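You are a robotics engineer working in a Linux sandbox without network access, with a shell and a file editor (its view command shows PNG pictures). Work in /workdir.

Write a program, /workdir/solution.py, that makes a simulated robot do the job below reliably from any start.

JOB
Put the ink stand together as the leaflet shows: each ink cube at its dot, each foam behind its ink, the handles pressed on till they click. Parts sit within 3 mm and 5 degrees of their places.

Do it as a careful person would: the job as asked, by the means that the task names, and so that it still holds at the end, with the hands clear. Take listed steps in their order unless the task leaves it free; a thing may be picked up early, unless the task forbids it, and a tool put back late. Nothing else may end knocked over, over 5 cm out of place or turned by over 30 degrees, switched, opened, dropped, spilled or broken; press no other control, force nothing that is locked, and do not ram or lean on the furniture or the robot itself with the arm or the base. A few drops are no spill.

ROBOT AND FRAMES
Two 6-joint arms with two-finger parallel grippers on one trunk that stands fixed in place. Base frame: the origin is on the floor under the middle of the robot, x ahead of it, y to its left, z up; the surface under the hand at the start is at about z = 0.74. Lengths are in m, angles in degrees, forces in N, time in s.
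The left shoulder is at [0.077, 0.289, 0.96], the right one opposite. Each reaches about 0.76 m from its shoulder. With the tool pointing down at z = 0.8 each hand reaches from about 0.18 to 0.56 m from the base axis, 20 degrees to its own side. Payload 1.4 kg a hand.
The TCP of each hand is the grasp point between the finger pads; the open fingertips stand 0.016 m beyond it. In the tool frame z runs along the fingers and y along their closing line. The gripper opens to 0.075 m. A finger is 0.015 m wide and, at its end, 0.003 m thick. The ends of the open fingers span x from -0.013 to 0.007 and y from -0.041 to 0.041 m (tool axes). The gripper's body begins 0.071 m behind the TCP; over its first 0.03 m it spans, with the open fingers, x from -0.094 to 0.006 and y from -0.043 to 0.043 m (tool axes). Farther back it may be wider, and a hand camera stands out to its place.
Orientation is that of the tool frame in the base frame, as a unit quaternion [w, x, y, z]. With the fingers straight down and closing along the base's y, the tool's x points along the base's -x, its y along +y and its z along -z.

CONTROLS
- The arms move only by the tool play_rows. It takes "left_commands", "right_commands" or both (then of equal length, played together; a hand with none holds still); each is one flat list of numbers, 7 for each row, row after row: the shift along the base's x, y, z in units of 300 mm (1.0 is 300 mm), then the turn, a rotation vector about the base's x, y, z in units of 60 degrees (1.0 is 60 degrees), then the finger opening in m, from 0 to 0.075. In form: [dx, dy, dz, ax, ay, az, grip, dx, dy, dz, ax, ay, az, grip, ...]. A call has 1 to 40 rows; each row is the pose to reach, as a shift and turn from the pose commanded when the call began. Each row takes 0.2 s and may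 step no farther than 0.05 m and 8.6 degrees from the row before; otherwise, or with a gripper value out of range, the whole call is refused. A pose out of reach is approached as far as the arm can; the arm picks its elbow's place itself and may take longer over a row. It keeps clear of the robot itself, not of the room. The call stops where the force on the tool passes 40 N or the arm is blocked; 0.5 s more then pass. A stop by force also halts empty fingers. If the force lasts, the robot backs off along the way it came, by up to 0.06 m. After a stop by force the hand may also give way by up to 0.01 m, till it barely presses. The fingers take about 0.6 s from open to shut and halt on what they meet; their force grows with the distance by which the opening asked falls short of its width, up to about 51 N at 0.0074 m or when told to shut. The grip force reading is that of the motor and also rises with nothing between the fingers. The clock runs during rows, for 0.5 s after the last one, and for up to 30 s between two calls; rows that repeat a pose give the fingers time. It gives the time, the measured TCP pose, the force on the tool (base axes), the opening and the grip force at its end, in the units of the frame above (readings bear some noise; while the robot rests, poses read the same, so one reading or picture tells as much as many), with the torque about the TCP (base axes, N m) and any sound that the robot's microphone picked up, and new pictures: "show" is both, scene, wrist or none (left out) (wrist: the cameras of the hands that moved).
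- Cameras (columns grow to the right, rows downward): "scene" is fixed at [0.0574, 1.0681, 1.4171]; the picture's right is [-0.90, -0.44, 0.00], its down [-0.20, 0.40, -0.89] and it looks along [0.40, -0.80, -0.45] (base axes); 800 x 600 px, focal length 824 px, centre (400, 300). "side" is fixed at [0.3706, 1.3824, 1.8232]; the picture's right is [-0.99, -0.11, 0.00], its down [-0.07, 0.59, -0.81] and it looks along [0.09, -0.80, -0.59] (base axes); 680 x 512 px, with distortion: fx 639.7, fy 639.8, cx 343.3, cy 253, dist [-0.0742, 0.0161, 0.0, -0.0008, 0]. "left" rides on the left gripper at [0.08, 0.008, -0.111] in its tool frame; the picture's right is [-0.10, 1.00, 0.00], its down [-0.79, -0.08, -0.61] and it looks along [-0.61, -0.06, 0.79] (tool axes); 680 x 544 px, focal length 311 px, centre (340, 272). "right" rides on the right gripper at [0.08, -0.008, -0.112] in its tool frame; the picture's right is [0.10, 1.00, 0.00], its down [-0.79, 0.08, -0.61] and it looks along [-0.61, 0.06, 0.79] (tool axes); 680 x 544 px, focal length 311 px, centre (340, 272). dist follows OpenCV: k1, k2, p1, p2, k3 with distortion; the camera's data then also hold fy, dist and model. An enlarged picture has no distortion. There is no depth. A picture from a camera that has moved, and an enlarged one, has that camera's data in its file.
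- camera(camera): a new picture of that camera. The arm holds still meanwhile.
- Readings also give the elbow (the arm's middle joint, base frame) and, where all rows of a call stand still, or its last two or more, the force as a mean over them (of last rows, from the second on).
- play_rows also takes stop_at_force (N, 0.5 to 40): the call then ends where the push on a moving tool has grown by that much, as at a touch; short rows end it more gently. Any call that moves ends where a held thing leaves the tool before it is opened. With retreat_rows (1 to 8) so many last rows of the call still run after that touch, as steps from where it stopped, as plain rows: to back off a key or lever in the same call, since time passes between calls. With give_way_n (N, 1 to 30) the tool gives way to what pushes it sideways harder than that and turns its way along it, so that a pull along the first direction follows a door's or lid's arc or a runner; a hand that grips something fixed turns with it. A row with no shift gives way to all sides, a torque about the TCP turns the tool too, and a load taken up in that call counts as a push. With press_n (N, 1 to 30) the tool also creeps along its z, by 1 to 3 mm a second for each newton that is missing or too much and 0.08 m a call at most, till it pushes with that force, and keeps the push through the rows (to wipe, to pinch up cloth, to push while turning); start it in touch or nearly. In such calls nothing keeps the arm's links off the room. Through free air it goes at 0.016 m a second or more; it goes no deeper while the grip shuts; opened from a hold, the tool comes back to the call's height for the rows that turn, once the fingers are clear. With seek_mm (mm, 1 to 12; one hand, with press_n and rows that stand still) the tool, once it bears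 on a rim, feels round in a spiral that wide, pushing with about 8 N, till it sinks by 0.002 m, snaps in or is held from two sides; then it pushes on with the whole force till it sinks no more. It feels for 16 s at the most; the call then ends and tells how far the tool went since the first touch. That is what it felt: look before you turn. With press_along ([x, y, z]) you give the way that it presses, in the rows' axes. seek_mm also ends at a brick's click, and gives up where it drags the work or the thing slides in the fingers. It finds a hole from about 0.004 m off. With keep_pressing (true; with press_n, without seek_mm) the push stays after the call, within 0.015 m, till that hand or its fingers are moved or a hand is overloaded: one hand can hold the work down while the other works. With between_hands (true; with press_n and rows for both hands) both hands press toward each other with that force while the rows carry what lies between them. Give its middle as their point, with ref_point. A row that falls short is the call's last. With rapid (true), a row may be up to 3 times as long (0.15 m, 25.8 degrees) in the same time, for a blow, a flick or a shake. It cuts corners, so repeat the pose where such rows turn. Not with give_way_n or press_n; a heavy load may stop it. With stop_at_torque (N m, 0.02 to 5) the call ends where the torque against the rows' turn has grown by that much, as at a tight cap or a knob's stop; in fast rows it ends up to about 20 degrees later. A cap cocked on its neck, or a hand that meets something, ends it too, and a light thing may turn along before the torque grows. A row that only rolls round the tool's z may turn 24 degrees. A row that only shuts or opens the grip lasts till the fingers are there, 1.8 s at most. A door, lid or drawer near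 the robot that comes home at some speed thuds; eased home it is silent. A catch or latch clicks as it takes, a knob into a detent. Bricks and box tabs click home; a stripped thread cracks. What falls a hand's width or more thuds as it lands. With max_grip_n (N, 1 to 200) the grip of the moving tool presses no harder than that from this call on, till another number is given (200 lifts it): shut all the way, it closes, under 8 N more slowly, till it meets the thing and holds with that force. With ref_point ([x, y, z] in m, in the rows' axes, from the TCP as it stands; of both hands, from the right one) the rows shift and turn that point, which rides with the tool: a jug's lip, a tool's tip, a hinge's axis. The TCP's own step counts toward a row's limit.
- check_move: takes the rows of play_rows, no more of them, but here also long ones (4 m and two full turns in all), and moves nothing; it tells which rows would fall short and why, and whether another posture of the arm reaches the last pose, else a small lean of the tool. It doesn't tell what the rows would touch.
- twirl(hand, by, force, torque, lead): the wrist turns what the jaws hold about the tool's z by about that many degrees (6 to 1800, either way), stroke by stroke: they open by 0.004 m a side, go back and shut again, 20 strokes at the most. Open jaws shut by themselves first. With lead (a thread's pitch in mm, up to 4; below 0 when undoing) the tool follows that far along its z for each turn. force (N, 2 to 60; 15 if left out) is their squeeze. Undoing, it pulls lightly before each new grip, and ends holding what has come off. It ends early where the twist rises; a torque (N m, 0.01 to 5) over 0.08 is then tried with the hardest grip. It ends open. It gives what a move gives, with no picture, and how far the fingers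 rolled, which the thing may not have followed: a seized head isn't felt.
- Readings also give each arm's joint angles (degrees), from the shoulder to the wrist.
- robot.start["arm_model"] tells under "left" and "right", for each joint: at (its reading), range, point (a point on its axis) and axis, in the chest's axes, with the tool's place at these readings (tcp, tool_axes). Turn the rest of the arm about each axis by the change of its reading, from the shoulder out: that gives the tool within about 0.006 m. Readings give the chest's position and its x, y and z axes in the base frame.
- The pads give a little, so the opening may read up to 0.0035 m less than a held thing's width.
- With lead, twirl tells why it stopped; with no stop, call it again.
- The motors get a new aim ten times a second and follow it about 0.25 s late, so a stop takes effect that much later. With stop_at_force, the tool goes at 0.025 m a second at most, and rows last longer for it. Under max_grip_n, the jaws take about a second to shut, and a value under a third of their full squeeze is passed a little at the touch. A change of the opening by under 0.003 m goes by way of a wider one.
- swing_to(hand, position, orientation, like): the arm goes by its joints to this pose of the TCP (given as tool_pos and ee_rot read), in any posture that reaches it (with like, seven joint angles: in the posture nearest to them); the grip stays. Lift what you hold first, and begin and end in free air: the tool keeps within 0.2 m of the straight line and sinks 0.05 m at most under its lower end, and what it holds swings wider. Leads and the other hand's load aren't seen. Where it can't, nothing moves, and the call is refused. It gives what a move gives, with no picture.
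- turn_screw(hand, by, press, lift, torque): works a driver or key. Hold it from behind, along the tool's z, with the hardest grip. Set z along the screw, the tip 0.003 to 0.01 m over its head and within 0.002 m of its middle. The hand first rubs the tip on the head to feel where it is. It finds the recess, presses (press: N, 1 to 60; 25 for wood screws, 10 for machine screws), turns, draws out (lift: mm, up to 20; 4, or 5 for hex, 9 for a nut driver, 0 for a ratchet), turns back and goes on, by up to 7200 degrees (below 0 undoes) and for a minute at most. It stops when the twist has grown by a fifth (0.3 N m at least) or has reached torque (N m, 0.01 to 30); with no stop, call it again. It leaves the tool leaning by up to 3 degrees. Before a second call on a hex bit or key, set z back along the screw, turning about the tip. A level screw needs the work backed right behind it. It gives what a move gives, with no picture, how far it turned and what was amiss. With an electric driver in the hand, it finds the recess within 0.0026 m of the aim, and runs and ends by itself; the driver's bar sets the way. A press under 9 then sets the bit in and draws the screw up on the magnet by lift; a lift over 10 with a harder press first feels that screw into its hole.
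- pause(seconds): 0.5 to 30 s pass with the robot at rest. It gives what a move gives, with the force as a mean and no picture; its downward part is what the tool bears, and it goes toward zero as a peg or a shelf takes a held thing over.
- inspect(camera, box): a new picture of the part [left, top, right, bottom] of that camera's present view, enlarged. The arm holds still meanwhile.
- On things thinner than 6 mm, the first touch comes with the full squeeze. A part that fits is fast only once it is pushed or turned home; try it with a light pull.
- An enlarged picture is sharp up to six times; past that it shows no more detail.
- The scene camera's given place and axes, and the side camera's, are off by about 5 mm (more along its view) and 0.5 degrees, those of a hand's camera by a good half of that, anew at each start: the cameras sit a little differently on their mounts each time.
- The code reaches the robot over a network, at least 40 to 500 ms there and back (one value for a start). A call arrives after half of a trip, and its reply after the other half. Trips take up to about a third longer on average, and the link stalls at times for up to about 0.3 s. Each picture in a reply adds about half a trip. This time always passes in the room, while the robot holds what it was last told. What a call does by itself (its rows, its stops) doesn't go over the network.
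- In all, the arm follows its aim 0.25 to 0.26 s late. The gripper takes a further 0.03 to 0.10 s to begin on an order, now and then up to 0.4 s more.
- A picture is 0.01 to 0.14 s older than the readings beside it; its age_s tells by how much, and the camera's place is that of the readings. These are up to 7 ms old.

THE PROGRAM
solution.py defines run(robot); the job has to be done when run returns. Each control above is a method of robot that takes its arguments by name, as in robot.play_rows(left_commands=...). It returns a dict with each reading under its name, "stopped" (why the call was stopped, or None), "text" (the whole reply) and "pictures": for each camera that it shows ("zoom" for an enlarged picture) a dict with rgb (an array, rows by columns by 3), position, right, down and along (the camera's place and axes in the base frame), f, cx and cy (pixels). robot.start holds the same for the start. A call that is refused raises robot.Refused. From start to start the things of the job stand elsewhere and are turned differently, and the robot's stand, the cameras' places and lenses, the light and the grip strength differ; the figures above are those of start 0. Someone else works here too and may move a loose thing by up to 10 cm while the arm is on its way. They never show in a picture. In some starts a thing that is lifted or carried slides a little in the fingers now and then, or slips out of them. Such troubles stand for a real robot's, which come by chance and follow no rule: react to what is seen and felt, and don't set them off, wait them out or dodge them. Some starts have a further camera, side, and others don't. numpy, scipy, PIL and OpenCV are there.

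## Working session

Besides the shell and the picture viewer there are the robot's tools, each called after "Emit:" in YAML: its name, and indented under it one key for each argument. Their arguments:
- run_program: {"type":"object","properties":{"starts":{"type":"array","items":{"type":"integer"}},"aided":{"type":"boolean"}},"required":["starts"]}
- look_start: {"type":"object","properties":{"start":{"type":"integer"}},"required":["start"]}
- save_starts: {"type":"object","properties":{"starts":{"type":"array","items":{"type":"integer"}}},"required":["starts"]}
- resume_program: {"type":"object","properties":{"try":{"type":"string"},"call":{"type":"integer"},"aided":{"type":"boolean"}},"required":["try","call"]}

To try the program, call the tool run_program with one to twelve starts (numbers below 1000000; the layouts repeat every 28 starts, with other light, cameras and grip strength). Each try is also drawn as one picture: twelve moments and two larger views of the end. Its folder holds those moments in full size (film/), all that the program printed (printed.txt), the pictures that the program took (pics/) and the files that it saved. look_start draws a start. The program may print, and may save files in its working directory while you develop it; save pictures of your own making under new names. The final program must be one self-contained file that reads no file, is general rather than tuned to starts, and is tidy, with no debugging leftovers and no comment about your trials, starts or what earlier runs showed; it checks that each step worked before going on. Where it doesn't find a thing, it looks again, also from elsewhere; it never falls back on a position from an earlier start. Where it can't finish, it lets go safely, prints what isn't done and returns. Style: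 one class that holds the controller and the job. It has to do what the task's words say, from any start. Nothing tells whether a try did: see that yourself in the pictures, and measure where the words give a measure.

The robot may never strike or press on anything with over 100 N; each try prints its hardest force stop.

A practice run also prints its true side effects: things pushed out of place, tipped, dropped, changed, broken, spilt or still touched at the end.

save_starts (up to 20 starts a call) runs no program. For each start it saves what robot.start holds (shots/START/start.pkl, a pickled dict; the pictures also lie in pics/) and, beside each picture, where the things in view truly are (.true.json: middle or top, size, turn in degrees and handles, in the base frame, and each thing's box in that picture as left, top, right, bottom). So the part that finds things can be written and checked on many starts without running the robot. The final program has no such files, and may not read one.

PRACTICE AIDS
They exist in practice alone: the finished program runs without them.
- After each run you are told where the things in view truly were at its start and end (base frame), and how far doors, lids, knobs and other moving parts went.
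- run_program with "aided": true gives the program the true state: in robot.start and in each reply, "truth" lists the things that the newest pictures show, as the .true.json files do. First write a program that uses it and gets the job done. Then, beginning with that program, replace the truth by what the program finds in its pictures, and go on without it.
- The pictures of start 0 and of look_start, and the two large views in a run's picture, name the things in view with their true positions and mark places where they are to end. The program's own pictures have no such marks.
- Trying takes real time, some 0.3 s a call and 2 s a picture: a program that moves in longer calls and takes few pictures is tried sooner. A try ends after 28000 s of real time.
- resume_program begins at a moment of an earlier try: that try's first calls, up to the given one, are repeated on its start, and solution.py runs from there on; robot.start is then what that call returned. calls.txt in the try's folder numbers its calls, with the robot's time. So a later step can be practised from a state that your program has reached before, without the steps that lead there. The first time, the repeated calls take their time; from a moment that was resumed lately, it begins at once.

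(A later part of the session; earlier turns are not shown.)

View /tmp/m65.png

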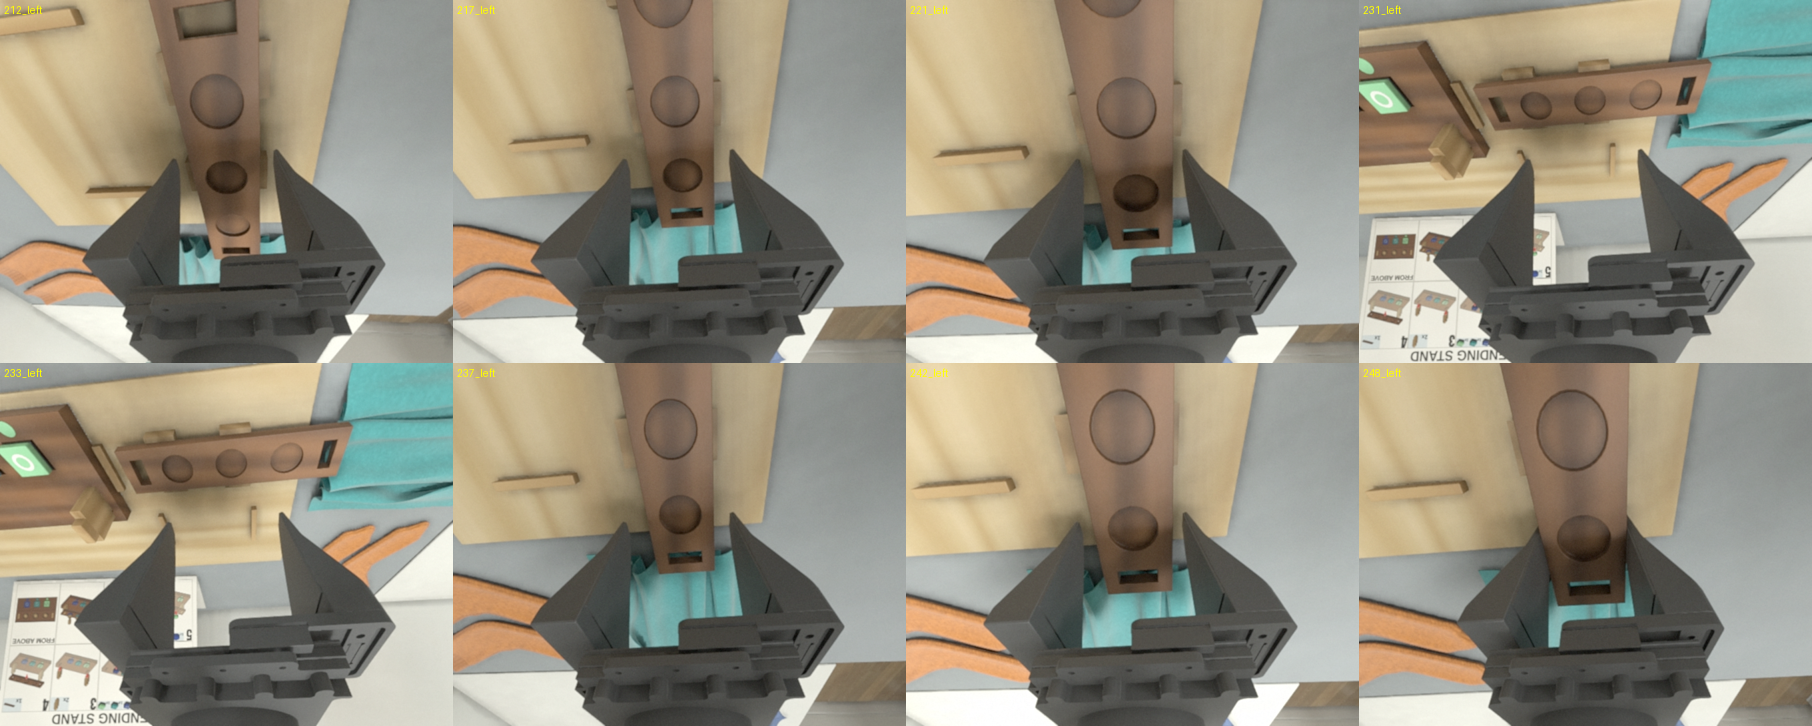

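```bash
sed -n 400,931p /workdir/dev/job.py
```

```text
        near = np.linalg.norm(cells - sight.camera[:3, 3], axis=1) < 0.45
        cells = cells[near & np.all((pixels > -20) & (pixels < np.array(view.rgb.shape[1::-1]) + 20), 1)]
        for way in ways:
            yaws = yaw_of(self.board.pose) + yaws_for(kind, way, 5 if kind == "bar" else 15)
            seeds = [frame((x, y, self.floor_under((x, y), floors)), yaw) @ way
                     for x, y, _ in cells if 0.2 < x < 0.78 for yaw in yaws]
            found += likely_poses(view, sight.camera, body(kind, way), sight.hand, seeds,
                                  grid(X, Y, 26 * MM, 2 * MM), 3, 18 if len(ways) < 4 else 4)
        return found

    def landings(self, sight, kind, guesses):
        """Guessed poses, moved along the line of sight on to each floor that could bear them."""
        floors, landed = [*placed_solids([self.table]), *self.floors()], []
        for pose, height in itertools.product(guesses, {round(piece.high[2], 4) for piece in floors}):
            item = body(kind, pose)
            way = middle_of(item) - sight.camera[:3, 3]
            pose = shifted(pose, way * (height - lowest_of(item)) / min(way[2], -0.01))
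            if -4 * MM < clearance(placed_solids([body(kind, pose)]), floors) < 0.1 * MM:
                landed.append(pose)
        return landed

    def lying_level(self, sight, kind, ways, known=()):
        """The parts of a kind that rest on a floor in one of some ways, anywhere in view."""
        guesses = self.guesses(sight, kind, ways, self.board.pose[:3, 3], 0.5)
        return self.confirmed(sight, kind, [*known, *self.landings(sight, kind, [*known, *guesses])])

    def lying_askew(self, sight, kind, centre):
        """The parts of a kind that lean on something near a place."""
        shares = {"pitch": 1, "roll": 0.35 if kind == "bar" else 1}
        tips = [{}] + [{axis: angle * share} for axis, share in shares.items() for angle in (-36, -18, 18, 36)]
        ways = [resting(kind, frame(**tip) @ rest) for rest in PARTS[kind].rests for tip in tips]
        return self.confirmed(sight, kind, self.guesses(sight, kind, ways, centre, 0.05), ASKEW, 0.72)

    def find_again(self, part, found):
        """Take the first of some finds that has its colour to be a lost part."""
        for item in found:
            if part.kind not in INKED or abs(hue_of(item.colour) - hue_of(part.colour)) < 22:
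                part.pose, part.doubt, part.lost, part.shown = item.pose, item.doubt, False, True
                return

    def look_from_afar(self, point, reach, arm=None, spots=()):
        """Look at a point from so far off, with the fingers open and out of the way."""
        arm = arm or min(self.arms, key=lambda candidate: np.linalg.norm(candidate.foot - point))
        self.turn_to(arm)
        back = frame(-reach * frame(pitch=-16)[:3, 2] - arm.mount[:3, 3])
        options = [pointing(point, 0, lean) @ back for lean in range(14, 50, 3)]
        arm.grip = OPEN
        self.travel(arm, max(options, key=lambda tool: min(posture(arm, self.read_for(arm, tool)).margin, 8)))
        if not arm.calibrated:
            self.calibrate(arm)
        return self.look(arm, spots)

    def search_for(self, part):
        """Look for a part where it was last seen, then from elsewhere."""
        last = np.r_[middle_of(part)[:2], BASE_TOP]
        elsewhere = sorted((apply(self.board.pose, (x, y, 0)) for x, y in VIEWPOINTS),
                           key=lambda point: np.linalg.norm(point - last))
        seats = [place_of(other.seat) for other in self.of_kind(part.kind) if other.seat]
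        rests = PARTS[part.kind].rests
        for number, point in enumerate([last, *elsewhere]):
            with suppress(Trouble):
                sight = self.look_from_afar(point, 0.25, spots=[(last, 70 * MM)])
                part.lost = not part.shown
                if part.lost:
                    self.find_again(part, self.lying_level(sight, part.kind, rests, [part.pose, *seats]))
                if part.lost and number < 3:
                    self.find_again(part, self.lying_askew(sight, part.kind, last))
                if not part.lost:
                    return
        part.tries += 3
        raise Trouble(f"the {part.kind} wasn't found")

    # ------------------------------------------------------------ finding the kit

    def add(self, item, doubt):
        """Begin to keep track of a thing; doubt is how far it may move between pictures."""
        item.doubt, item.lost, item.shown, item.unsettled = doubt, False, True, False
        item.placed, item.seat, item.play, item.grasp = False, None, np.eye(4), np.eye(4)
        item.tries, item.tried = 0, []
        (self.parts if item.kind in PARTS else self.fixtures).append(item)
        return item

    def of_kind(self, kind):
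        return [part for part in self.parts if part.kind == kind]

    def find_stand(self):
        """Find the base on its board, in the fixed camera's picture or else in a hand's."""
        kit = Record(shape=joined(SHAPES["base"], SHAPES["board"]), blind=0, rides=False)
        seeds = [frame((x, y, BASE_TOP), yaw) for x in (0.42, 0.58) for y in (-0.24, -0.08, 0.08, 0.24)
                 for yaw in range(-36, 37, 4)]
        hands = [piece for arm in self.arms for piece in gripper(self.reading(arm), self.opening(arm))]
        for camera in ("scene", "scene", "right", "left"):
            view = make_view(self.call("camera", camera=camera)["pictures"][camera])
            others = [] if camera == "scene" else hands
            for pose in likely_poses(view, view.told, kit, others, seeds, grid(X, Y, 0.08, 0.006), 5, 4, 160):
                result = fit_body([view], view.told, at_pose(kit, pose), others,
                                  spread((20, 20, 5), (0.7, 0.7, 4)), (8, 5, 3, 2))
                if result.support > 0.6:
                    return frame((*result.pose[:2, 3], BASE_TOP), yaw_of(result.pose))
        raise Trouble("the base wasn't found")

    def take_stock(self, sight, anywhere):
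        """Note the parts and the dots that a picture shows; parts with a holder are sought there first."""
        for kind, count in COUNTS.items():
            homes = [self.board.pose @ frame(np.array(home) * MM) for home in HOMES.get(kind, [])]
            found = self.confirmed(sight, kind, homes, least=0.4)
            if (anywhere or not homes) and not found and len(self.of_kind(kind)) < count:
                found = self.lying_level(sight, kind, PARTS[kind].rests[:1])
            for item in found[:count - len(self.of_kind(kind))]:
                self.add(item, LEVEL)
        for index, y in enumerate(ROW):
            points = apply(self.base.pose, rings((3, 0), centre=(DOT_X, y, 0)))
            colour = colour_at(sight.views[0], sight.camera, points, sight.hand)
            if is_inky(colour):
                self.dots[index] = hue_of(colour)

    def survey(self):
        """Look from place after place till the stand, its dots and all parts are found."""
        pose = self.find_stand()
        self.board = self.add(body("board", pose, -2 * MM), None)
        self.base = self.add(body("base", pose), spread((0.5, 0.5, 0.01), (0.01, 0.01, 0.2)))
        self.base.placed, self.base.seat = True, seat_on(self.board, (0, 0, 0), 0)
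        self.add(body("stops", pose, 0), None)
        for number, (x, y) in enumerate(VIEWPOINTS):
            with suppress(Trouble):
                again = number >= len(self.arms)
                sight = self.look_from_afar(apply(pose, (x, y, 0)), 0.27 if again else 0.32, self.arms[int(y > 0)])
                self.take_stock(sight, again)
            complete = len(self.parts) == sum(COUNTS.values()) and None not in self.dots
            if complete and all(arm.calibrated for arm in self.arms):
                return
        if not complete:
            raise Trouble("not all parts and dots were found")

    def by_colour(self, kind):
        """The parts of a kind in the order of the dots that they belong to."""
        parts = sorted(self.of_kind(kind), key=lambda part: hue_of(part.colour))
        return [parts[rank] for rank in np.argsort(np.argsort(self.dots))]

    def assign_seats(self):
        """Give the parts their seats, and put them in the order of the work."""
        cubes, foams, bar = self.by_colour("cube"), self.by_colour("foam"), self.of_kind("bar")[0]
        uprights, handles = (sorted(self.of_kind(kind), key=lambda part: part.pose[1, 3])
                             for kind in ("upright", "handle"))
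        for y, cube, foam in zip(ROW, cubes, foams):
            cube.seat = seat_on(self.base, (POCKET_X, y, 0), POCKET_DEPTH)
            foam.seat = seat_on(bar, (0, y, BAR_HEIGHT), WELL_DEPTH)
        for y, upright in zip(SIDES, uprights):
            upright.seat = seat_on(self.base, (SLOT_X, y, 0), TENON)
        bar.seat = seat_on(self.base, (SLOT_X, 0, SHOULDER), TENON)
        self.parts = [*cubes, *uprights, bar, *foams[::-1], *handles[::-1]]

    # ------------------------------------------------------------ planning

    def effort(self, arm, tool):
        """What it costs the arm to work at a pose; infinite where it can't."""
        lean = 180 - tilt_of(tool)
        if lean > 62 or tool[1, 1] < -0.3 or posture(arm, tool).margin < -12:
            return np.inf
        read = self.read_for(arm, tool, 1)
        margin = min(posture(arm, shifted(read, lift * Z)).margin for lift in (0, 0.025))
        if margin < 2:
            return np.inf
        return max(0, 12 - margin) ** 2 / 50 + max(0, lean - 40) ** 2 / 25 + 0.3 * tool[0, 1] ** 2

    def bad_luck(self, part, arm, tool):
        """A hold that has been tried on a part before is less likely to work."""
        return sum(other is arm and distance(tool, tried) < 0.02 for other, tried in part.tried) ** 2 / 2

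    def crowding(self, tool, opening, obstacles):
        """What it costs that the hand, opened by so many mm, has little room; infinite if it has none."""
        room = clearance(self.hand_solids(tool, opening * MM), obstacles, 6 * MM)
        return np.inf if room < 0.5 * MM else (6 * MM - room) / (3 * MM)

    def holds(self, part, pose):
        """Tool poses that take hold of a part at a pose, each with its width and its cost.

        A far bar can be had only at a slant or by an end; such a hold is weak, and good for a short way only.
        """
        facts, floors, bar = PARTS[part.kind], self.floors(part), part.kind == "bar"
        for turn, spot in itertools.product(facts.alike, facts.grips):
            closing, point = (pose @ turn @ spot.pose)[:3, 1::2].T
            if abs(closing[2]) > 0.72 or closing[1] < -0.3 or point[2] < apply(pose, facts.middle)[2] - 9 * MM:
                continue
            yaw, slope = np.degrees([np.arctan2(-closing[0], closing[1]), np.arcsin(closing[2])])
            lowest = max(point[2] - 6 * MM, self.floor_under(point, floors) + 3 * MM)
            bite = (point[2] - lowest) / MM + BAR_HEIGHT
            rolls = [roll for roll in range(-12, 13, 3) if bite - spot.width * np.radians(abs(roll)) > 3]
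            for lean, roll in itertools.product(range(-40, 56, 5), rolls if bar else [0]):
                tool = frame(yaw=yaw, roll=slope + roll) @ pointing((0, 0, 0), 0, lean)
                position = np.r_[(point - apply(tool, PAD))[:2], lowest - fingertips(tool, spot.width)[:, 2].min()]
                strains = np.array([lean / (15 if bar or lean < 0 else 25), roll / 4, slope / 20, spot.offset / 60])
                yield Record(tool=shifted(tool, position), width=spot.width, cost=spot.cost + strains @ strains,
                             weak=bar and (abs(roll) > 3 or abs(lean) > 25 or abs(spot.offset) > 60))

    def picks(self, part, pose):
        """The holds that a hand can reach and has room for, the easiest first."""
        around, picks = self.obstacles(part), []
        for hold, arm in itertools.product(self.holds(part, pose), self.arms):
            cost = hold.cost + self.effort(arm, hold.tool) + self.bad_luck(part, arm, hold.tool)
            if cost < np.inf:
                extra, opening = min((self.crowding(hold.tool, hold.width + 2 * room, around) + (9 - room) / 4,
                                      hold.width + 2 * room) for room in (9, 4))
                picks.append(Record(**{**vars(hold), "cost": cost + extra}, arm=arm, opening=opening * MM))
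        return sorted(picks, key=lambda pick: pick.cost)

    def plan(self, part, pose, picks, seat):
        """The easiest way for one hand to take a part from a pose to a seat."""
        around, beside = self.obstacles(part), placed_solids(self.things(part, seat.on, *self.fixtures))
        best = Record(cost=np.inf)
        for pick, turn in itertools.product(picks, PARTS[part.kind].alike):
            if pick.cost >= best.cost:
                break
            grasp = inv(pick.tool) @ pose @ turn
            end = placing(part, seat, grasp)
            twist = np.linalg.norm(gap(pick.tool, end)[3:]) / np.pi
            cost = pick.cost + WEAK_COST * pick.weak * distance(pick.tool, end) + 3 * twist ** 4
            cost += self.effort(pick.arm, end)
            if cost < best.cost:
                cost += self.crowding(end, pick.width + 12, beside)
            if cost < best.cost and self.crowding(shifted(end, 5 * MM * Z), pick.width + 12, around) < np.inf:
                best = Record(**{**vars(pick), "cost": cost}, seat=seat, pose=pose @ turn, grasp=grasp)
        return best

    def stages(self, part, tipped):
        """Free places on the table that both hands reach; a tipped part may also be laid down there."""
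        rests = PARTS[part.kind].rests
        ways = [frame(yaw=yaw) @ rest for rest in rests for yaw in yaws_for(part.kind, rest, 45)]
        obstacles = placed_solids(self.things(part))
        if part.kind == "bar" and all(upright.placed for upright in self.of_kind("upright")):
            yield seat_on(self.board, PERCH, 0)
        for way, depths in itertools.product(ways, [(0.35,), (0.31,)]) if tipped else [(ways[0], (0.35, 0.31))]:
            places = [frame((x, y, TABLE), yaw_of(self.board.pose)) @ way
                      for x in depths for y in (0, 0.07, -0.07, 0.14, -0.14)]
            rooms = [clearance(placed_solids([at_pose(part, place)]), obstacles) for place in places]
            if max(rooms) > 5 * MM:
                yield Record(on=self.board, offset=inv(self.board.pose) @ places[np.argmax(rooms)], sink=0)

    def route(self, part):
        """The first carry on the easiest way to a part's seat, by stops on the table if need be.

        A part that lies askew can't be gripped exactly enough to go straight to its seat.
        """
        ends = [part.seat, *self.stages(part, tilt_of(part.pose) > 45)]
        goal, *stops = (Record(end=end, cost=np.inf) for end in ends)
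        here, pose = Record(cost=0, first=None), part.pose
        while here is not goal:
            picks = self.picks(part, pose)
            for there in [goal] * bool(here.first or part.doubt is not ASKEW) + stops:
                toll = here.cost + STOP_COST * (there is not goal)
                if toll < min(there.cost, goal.cost):
                    plan = self.plan(part, pose, picks, there.end)
                    if toll + plan.cost < there.cost:
                        there.cost, there.first = toll + plan.cost, here.first or plan
            here = min([goal, *stops], key=lambda stop: stop.cost)
            if here.cost == np.inf:
                part.lost, part.shown = True, False
                raise Trouble(f"no hand can take the {part.kind} where it lies")
            stops, pose = [stop for stop in stops if stop is not here], place_of(here.end)
        return goal.first

    # ------------------------------------------------------------ handling

    def holds_load(self, arm):
        return arm.held and 0.4 * arm.held.width * MM < self.opening(arm) < (arm.held.width + 5) * MM

    def take(self, part, plan):
        """Pick a part up as planned, and see how it sits in the hand."""
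        arm, part.pose = plan.arm, plan.pose
        self.turn_to(arm)
        arm.grip = min(plan.opening, OPEN)

        def hold(height):
            return shifted(part.pose @ inv(plan.grasp), height * MM * Z)

        def look_at_it(spots=()):
            part.shown = False
            with suppress(Trouble):
                self.look(arm, spots)
            part.lost = not part.shown
            if part.lost or np.any(np.abs(gap(plan.pose, part.pose)) > spread(8, 15)):
                raise Trouble(f"the {part.kind} isn't where it was")

        part.tried.append((arm, hold(0)))
        depth = depth_of(part, hold(0))
        self.travel(arm, self.reachable(arm, hold(depth + 18)))
        look_at_it([(middle_of(part), 45 * MM)])
        self.move(arm, self.reachable(arm, hold(depth + 6)))
        self.move(arm, hold(9))
        look_at_it()
        self.come_down(arm, hold(0), PAD, 1.2, 3)
        self.set_grip(arm, 0, max_grip_n=PARTS[part.kind].squeeze)
        self.play(arm, [arm.aim] * 2)
        part.grasp = inv(self.tool(arm)) @ part.pose
        part.grasp[1, 3] = plan.grasp[1, 3]
        arm.held, part.rides, part.width = part, True, plan.width
        if part.kind == "foam":
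            part.scale, part.shape, part.doubt = SQUASHED, foam_shape(SQUASHED), spread((5, 1, 5), 2)
            self.look_at_load(arm)
        part.doubt = spread((1.0, 0.7, 1.0), (4 if part.kind == "bar" else 1.5, 2.0, 2.0))
        self.rise(arm, 28)
        arm.sag = np.zeros(6)
        self.note_sag(arm, 0.7 if part.kind == "bar" else 0.3)
        self.look_at_load(arm)

    def look_at_load(self, arm, seat=None):
        """Check that the hand holds its part, and look closely at the part or at its seat."""
        part = arm.held
        if not self.holds_load(arm):
            raise Trouble(f"the {part.kind} isn't in the hand")
        former = part.grasp
        self.look(arm, self.spots_on(part, seat) if seat else
                  [(apply(self.tool(arm) @ former, PARTS[part.kind].middle), 45 * MM)])
        if not part.shown:
            raise Trouble(f"the {part.kind} doesn't show in the hand")
        part.doubt = IN_HAND
        if part.kind == "foam":
            self.allow_for_squash(part, arm.mount[:3, 3], former)

    def spots_on(self, part, seat):
        return [(foot + (seat.sink + 10) * MM * Z, 48 * MM) for foot in apply(place_of(seat), PARTS[part.kind].feet)]

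    def allow_for_squash(self, foam, eye, former):
        """A gripped foam looks smaller, which must not be taken for its having moved away from the eye."""
        tool = foam.pose @ inv(foam.grasp)
        now, before = (tool[:3, :3] @ (apply(grasp, PARTS["foam"].middle) - eye) for grasp in (foam.grasp, former))
        scale = np.clip(foam.scale * (before[:2] @ now[:2]) / (now[:2] @ now[:2]), 0.93, 1.01)
        foam.pose = shifted(foam.pose, (scale / foam.scale - 1) * now)
        foam.grasp, foam.scale, foam.shape = inv(tool) @ foam.pose, scale, foam_shape(scale)

    def over(self, arm, seat, height):
        """The tool pose that holds its load so many mm over the mouth of a seat."""
        return shifted(placing(arm.held, seat, arm.held.grasp), (seat.sink + height) * MM * Z)

    def left_to_go(self, part, nudge=0):
        """How far aside of its seat and how far above it a part was last seen, in mm."""
        feet = PARTS[part.kind].feet
        off = (apply(part.pose, feet) - apply(place_of(part.seat), feet) - nudge) / MM
        return np.linalg.norm(off[:, :2], axis=1).max(), off[:, 2].max()

    def has_entered(self, part):
        """Whether a held part is in its seat; the fingers keep a foam from going far into its well."""
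        aside, above = self.left_to_go(part)
        return part.kind != "handle" and (above < part.seat.sink - 2.5 and aside < 4
                                          or part.kind == "foam" and above < 6 and aside < 1.3)

    def slide_in(self, arm, nudge):
        """Lower a part into its hole, and push on if it sticks halfway."""
        part, seat = arm.held, arm.held.seat
        self.come_down(arm, shifted(self.over(arm, seat, 2.5), nudge), apply(part.grasp, PARTS[part.kind].feet), 0.6, 6)
        self.push(arm, seat.sink + 2.5, 3)
        self.look_at_load(arm, seat)
        if 5 < self.left_to_go(part)[1] < seat.sink - 2:
            self.push(arm, 0, 7)
            self.look_at_load(arm, seat)

    def press_on(self, arm, nudge):
        """Set a handle on the middle of its foam and press till it clicks."""
        part = arm.held
        for allowed in (1.2, 1.4, 1.7):
            self.come_down(arm, shifted(self.over(arm, part.seat, 4.5), nudge), part.grasp[:3, 3], 0.6, 5)
            self.look_at_load(arm, part.seat)
            aside, above = self.left_to_go(part, nudge)
            if part.kind != "handle" or aside < allowed:
                break
        for free in (max(above, 0), 0, 0):
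            if part.kind == "handle" and aside < allowed:
                self.push(arm, free, 4)
        self.look_at_load(arm, part.seat)

    def take_in_click(self):
        """The handle in hand has clicked on a foam: from now on the two are one part."""
        handle, self.clicks = self.in_work, self.clicks + 1
        if handle and handle.kind == "handle" and self.of_kind("foam"):
            pose = self.tool(self.busy) @ handle.grasp if handle is self.busy.held else handle.pose
            foam = min(self.of_kind("foam"), key=lambda part: np.linalg.norm(middle_of(part) - pose[:3, 3]))
            self.parts = [part for part in self.parts if part is not foam]
            handle.kind, handle.shape, handle.seat, handle.colour = "dauber", SHAPES["dauber"], foam.seat, foam.colour
            handle.pose, handle.grasp = (each @ frame(-FOAM_HEIGHT * MM * Z) for each in (pose, handle.grasp))

    def insert(self, arm):
        """Bring what the hand holds into its seat, and let go of it there."""
        part = arm.held
        self.travel(arm, self.reachable(arm, self.over(arm, part.seat, 16)))
        self.look_at_load(arm, part.seat)
        for size in NUDGES:
            self.move(arm, self.over(arm, part.seat, 7), 0.01)
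            self.look_at_load(arm, part.seat)
            nudge = size * MM * unit((part.pose - self.tool(arm) @ arm.mount)[:3, 3] * (1, 1, 0))
            if not self.has_entered(part):
                (self.press_on if part.kind == "handle" else self.slide_in)(arm, nudge)
            if self.has_entered(part):
                return self.let_go(arm, part.seat)
        raise Trouble(f"the {part.kind} didn't go into its place")

    def set_down(self, arm, stage):
        """Stand what the hand holds on a stage and let go of it; the bar goes round the base, to stay low."""
        goal = self.reachable(arm, self.over(arm, stage, 14))
        if arm.held.kind == "bar" and place_of(stage)[2, 3] > BOARD_TOP:
            self.travel(arm, self.reachable(arm, shifted(self.tool(arm), gap(self.tool(arm), goal)[1] * Y)))
        self.travel(arm, goal)
        with suppress(Trouble):
            self.look_at_load(arm, stage)
        self.come_down(arm, self.over(arm, stage, 3), PAD, 2, 1)
        self.push(arm, 3, 3)
        self.let_go(arm, stage)

    def drop_load(self, arm, pose):
        """Take the hand's part to be no longer held, but at a pose."""
        part, arm.held, arm.sag = arm.held, None, np.zeros(6)
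        part.pose, part.shape, part.doubt = pose, SHAPES[part.kind], LEVEL
        part.rides, part.unsettled, part.shown = False, True, False

    def let_go(self, arm, seat):
        """Ease off, open the fingers, draw back and see where the part has come to rest."""
        part, pose = arm.held, place_of(seat)
        if not seat.sink:
            pose[:2, 3] = (self.tool(arm) @ part.grasp)[:2, 3]
        self.drop_load(arm, pose)
        self.play(arm, straight(arm.aim, self.reading(arm), 0.01))
        self.set_grip(arm, (part.width + 14) * MM, max_grip_n=200)
        self.rise(arm, depth_of(part, self.tool(arm)) + 14)
        self.look(arm, self.spots_on(part, seat))

    def recover(self):
        """Free the hand after some trouble: what it still holds goes on the table."""
        arm, part = self.busy, self.busy.held
        for _ in range(3):
            with suppress(Trouble):
                self.play(arm, [arm.aim] * 4)
                if not self.holds_load(arm):
                    break
                self.rise(arm, 25)
                return self.set_down(arm, self.easiest_stage(arm))
        if arm.held:
            self.drop_load(arm, self.tool(arm) @ part.grasp)
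            part.pose[2, 3] += self.floor_under(middle_of(part), self.floors(part)) - lowest_of(part)
            part.lost = True
        with suppress(Trouble):
            self.set_grip(arm, max(arm.grip, self.opening(arm) + 12 * MM), max_grip_n=200)
            self.rise(arm, 40)

    def easiest_stage(self, arm):
        """Where on the table the hand can best put down what it holds."""
        part, obstacles = arm.held, self.obstacles(arm.held)

        def cost(stage):
            tool = self.over(arm, stage, 5)
            return self.effort(arm, tool) + self.crowding(tool, part.width + 12, obstacles)

        stages = [Record(on=stage.on, offset=stage.offset @ turn, sink=0)
                  for stage in self.stages(part, True) for turn in PARTS[part.kind].alike]
        if not stages:
            raise Trouble(f"the table has no room for the {part.kind}")
        return min(stages, key=cost)

    # ------------------------------------------------------------ the steps

    def note_if_seated(self, part):
        """Count a part as placed if it was seen in its seat."""
        for turn in PARTS[part.kind].alike if part.shown and part.kind != "handle" else []:
            if np.all(np.abs(gap(place_of(part.seat), part.pose @ turn)) < SEATED):
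                part.pose, part.placed, part.unsettled, part.doubt = part.pose @ turn, True, False, LEVEL
                part.play = inv(place_of(part.seat)) @ part.pose
                return

    def note_missing(self):
        """Parts that the last picture should have shown in their seats, and didn't, must be seen to again."""
        topped = any(part.placed and part.shown and part.kind in ("bar", "foam", "dauber") for part in self.parts)
        for part in self.parts:
            if part.placed and part.seen > 20 and part.support < 0.4 and not (topped and part.kind in HOMES):
                part.placed, part.unsettled = False, True

    def advance(self, part):
        """Carry a part to its seat, or one stop nearer to it."""
        if part.kind == "handle":
            part.seat = seat_on(self.of_kind("foam")[0], (0, 0, FOAM_HEIGHT), 0)
        if part.lost or part.unsettled and not part.shown:
            self.search_for(part)
            self.look(self.busy, [(middle_of(part), 45 * MM)])
            self.note_missing()
        self.note_if_seated(part)
        if part.placed:
            return
        plan = self.route(part)
        self.take(part, plan)
        if plan.seat is part.seat:
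            self.insert(plan.arm)
        else:
            self.set_down(plan.arm, plan.seat)
        self.note_if_seated(part)

    def assemble(self):
        """Work through the leaflet's steps; a part that keeps failing waits for the others of its step."""
        steps = list(PARTS)
        while waiting := [part for part in self.parts if not part.placed]:
            part = self.in_work = min(waiting, key=lambda item: (steps.index(item.kind), item.tries // 4))
            if part.tries >= MOST_TRIES:
                raise Trouble(f"the {part.kind} couldn't be put in its place")
            part.tries += 1
            try:
                self.advance(part)
            except Trouble as trouble:
                print(f"Trying again: {trouble}.")
                self.recover()

    def check_stand(self):
        """Look the whole stand over, and tell whether all is still in place."""
        with suppress(Trouble):
            self.look_from_afar(apply(self.base.pose, (0, 0, 0.04)), 0.24, self.busy)
            self.note_missing()
        return all(part.placed for part in self.parts)

    def run(self):
        try:
            self.survey()
            self.assign_seats()
            self.assemble()
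            if not self.check_stand():
                self.assemble()
            print("The ink stand is together.")
        except Trouble as trouble:
            left = [part.kind for part in self.parts if not part.placed]
            names = ", ".join(left) if len(left) < len(self.parts) else "all parts"
            print(f"Not finished: {trouble}. Not in place: {names}.")
        for arm in sorted(self.arms, key=lambda candidate: candidate is not self.busy):
            with suppress(Trouble):
                self.park(arm)


def run(robot):
    InkStandJob(robot).run()
```

```bash
cd /workdir; cat dev/probe.py | head -110; python3 -m pyflakes solution.py 2>&1 | head; grep -n -i -E "open\(|pickle|truth|start [0-9]|trial|debug|TODO" solution.py
```

```text
import pickle, time, os
_log=open('log.txt','w')
def log(*a):
    print(*a,file=_log,flush=True)
def f6(v):
    v=np.asarray(v);return '['+' '.join(f'{x*1000:.1f}' for x in v[:3])+' | '+' '.join(f'{x:.1f}' for x in np.degrees(v[3:]))+']'
def fp(p):
    import warnings;warnings.simplefilter('ignore')
    e=Rotation.from_matrix(p[:3,:3]).as_euler('ZYX',degrees=True)
    return '('+' '.join(f'{x*1000:.1f}' for x in p[:3,3])+' | '+' '.join(f'{x:.1f}' for x in e)+')'
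def overlay(view,camera,bodies,others):
    im=view.rgb[...,::-1].copy();im=(255*(im/255.)**.7).astype(np.uint8)
    rows,px,n,l=image_lines(view,camera,visible_lines(camera,bodies,others))
    for p in px: cv2.circle(im,tuple(np.round(p*16).astype(int)),10,(0,255,255),-1,cv2.LINE_AA,4)
    return im
_ti=Trouble.__init__
def _logged(s,m): log(' * TROUBLE',m);_ti(s,m)
Trouble.__init__=_logged
class Probe(InkStandJob):
    n=0;calls=0;truth={}
    def call(s,control,**kw):
        s.calls+=1;r=super().call(control,**kw)
        if r.get('truth'): s.truth=r['truth']
        for line in r['text'].split('\n'):
            if line and not line.startswith(('time_s','left_','right_','left joints','right joints','chest','pic','Pic','truth')) and (control not in('camera','inspect') or 'heard' in line): log('   TEXT',s.calls,line[:300])
        return r
    def play(s,arm,aims,**kw):
        try: return super().play(arm,aims,**kw)
        finally:
            rd=s.reading(arm)
            log(f"  play#{s.calls} t={s.state['time_s']:.1f} {arm.hand[0]} n={len(aims)} read",' '.join(f'{x*1000:.1f}' for x in rd[:3,3]),'lag',f6(gap(arm.aim,rd)),'op',round(s.opening(arm)*1000,1),'F',s.state[arm.hand+'_wrist_force'],kw or '')
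    def calibrate(s,arm):
        m=arm.mount;super().calibrate(arm);log('calib',arm.hand,arm.calibrated,f6(gap(m,arm.mount)))
    def snapshot(s):
        st={k:x for k,x in vars(s).items() if k not in('robot','state')};st['state']={k:x for k,x in s.state.items() if k!='pictures'};return st
    def pictures(s,arm,spots=()):
        v=super().pictures(arm,spots)
        pickle.dump((s.snapshot(),arm,spots,[(cv2.imencode('.png',x.rgb,[16,1])[1],x.told,x.f,x.centre) for x in v]),open(f'S{s.n:03d}.pkl','wb'))
        return v
    def true_of(s,i):
        T=s.truth['things'] if isinstance(s.truth,dict) else s.truth
        for t in T:
            if t['name']=='ink stand base': s.tb=np.array(t['centre'])+.011*Z
        if hasattr(s,'tb'):
            k='handle' if i.kind=='dauber' else i.kind
            c=apply(inv(s.base.pose),apply(i.pose,PARTS[k].middle+(.015*Z if i.kind=='dauber' else 0)))
            c2=[(np.linalg.norm(np.array(t['centre'])-s.tb-c),t) for t in T if k in t['name']]
            if c2:
                t=min(c2,key=lambda e:e[0])[1];log('     truth',i.kind,'est-true',((c-np.array(t['centre'])+s.tb)*1000).round(1),'tilt',t['tilt'],round(tilt_of(i.pose),1))
    def look(s,arm,spots=()):
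        before=s.tool(arm);t=time.process_time();old={id(i):(i.grasp if i is arm.held else i.pose).copy() for i in s.fixtures+s.parts};s.n+=1
        sight=super().look(arm,spots)
        log(f'look{s.n} #{s.calls} {arm.hand[0]} cpu={time.process_time()-t:.1f} surprise',f6(gap(before,s.tool(arm))),' '.join(f'{i.kind[:3]}{i.support:.2f}/{i.seen:.0f}'+('!LOST' if i.lost else '') for i in s.fixtures+s.parts if getattr(i,'seen',0)>8))
        for i in s.fixtures+s.parts:
            g=gap(old[id(i)],i.grasp if i is arm.held else i.pose)
            big=np.abs(g[:3]).max()>4e-3 or np.abs(g[3:]).max()>.1
            if i is arm.held or np.abs(g[:3]).max()>1e-3: log(' * BIG' if big else '    ','held' if i is arm.held else 'moved',i.kind,f6(g),fp(i.pose),f'look{s.n}')
        if s.truth and s.in_work: s.true_of(s.in_work)
        for k,v in enumerate(sight.views):
            cv2.imwrite(f'L{s.n:03d}_{k}.jpg',overlay(v,sight.camera,s.things(),sight.hand))
        return sight
    def confirmed(s,sight,kind,g,*a,**k):
        r=super().confirmed(sight,kind,g,*a,**k)
        if g: log(f'spot {kind} n={len(g)}','ASKEW' if a and a[0] is ASKEW else '',*[f'\n      {fp(i.pose)} {i.merit:.0f} {None if i.colour is None else (i.colour.round(),round(hue_of(i.colour)))}' for i in r])
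        return r
    def advance(s,part):
        pickle.dump((s.snapshot(),None,None,[]),open(f'A{s.calls:03d}.pkl','wb'));t=time.process_time()
        log('ADVANCE',part.kind,'try',part.tries,'call',s.calls,'look',s.n)
        try: super().advance(part)
        finally: log(' * end',part.kind,'placed' if part.placed else 'NOT PLACED',f6(gap(place_of(part.seat),part.pose)),f'{getattr(part,"support",0):.2f} cpu={time.process_time()-t:.0f}')
    def take(s,part,v):
        t=v.pose@inv(v.grasp);e=place_of(v.seat)@inv(v.grasp)
        def ang(t): return f'yaw {np.degrees(np.arctan2(-t[0,1],t[1,1])):.0f} lean {np.degrees(np.arctan2(-t[2,0],-t[2,2])):.0f}'
        log('PLAN',part.kind,v.arm.hand,f'cost {v.cost:.2f}',ang(t),'->',ang(e),'w',v.width,'STAGE' if v.seat is not part.seat else '',fp(v.pose));super().take(part,v)
    def come_down(s,arm,tool,points,tol,tries):
        c=s.calls;super().come_down(arm,tool,points,tol,tries)
        log('   down x%d'%(s.calls-c),((apply(tool,points)-apply(s.tool(arm),points)).ravel()*1000).round(1))
    def slide_in(s,arm,nudge):
        p=arm.held;super().slide_in(arm,nudge);log(' * slid',f6(gap(place_of(p.seat),p.pose)),s.has_entered(p),f'{p.scale:.3f}' if p.kind=='foam' else '')
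    def press_on(s,arm,nudge):
        p=arm.held;super().press_on(arm,nudge);log(' * pressed',p.kind,f6(gap(place_of(p.seat),p.pose)),s.has_entered(p))
    def check_stand(s):
        r=super().check_stand();log(' * check',' '.join(f'{i.kind[:3]}{i.support:.2f}/{i.seen:.0f}'+('' if i.placed else '!!') for i in s.parts));return r
def fix(j):
    j.plinth=body('plinth',frame(TABLE*Z))
    if j.base and not j.base.placed: j.base.placed,j.base.seat,j.base.play=True,seat_on(j.board,(0,0,0),0),np.eye(4)
    for i in j.fixtures+j.parts:
        i.tried=getattr(i,'tried',[])
        i.shape=i.shape if i.rides and i.kind=='foam' else SHAPES[i.kind]
        for d in (LEVEL,ASKEW):
            if i.doubt is not None and np.array_equal(i.doubt,d): i.doubt=d
def restore(robot,run,name,cls=None):
    st,arm,spots,vs=pickle.load(open(f'/workdir/runs/{run}/{name}.pkl','rb'))
    j=Probe.__new__(cls or Probe);vars(j).update(st);j.robot=robot;j.state.update(robot.start)
    fix(j)
    return j,arm,spots
def run(robot):
    Probe(robot).run()
python3.13: No module named pyflakes
```

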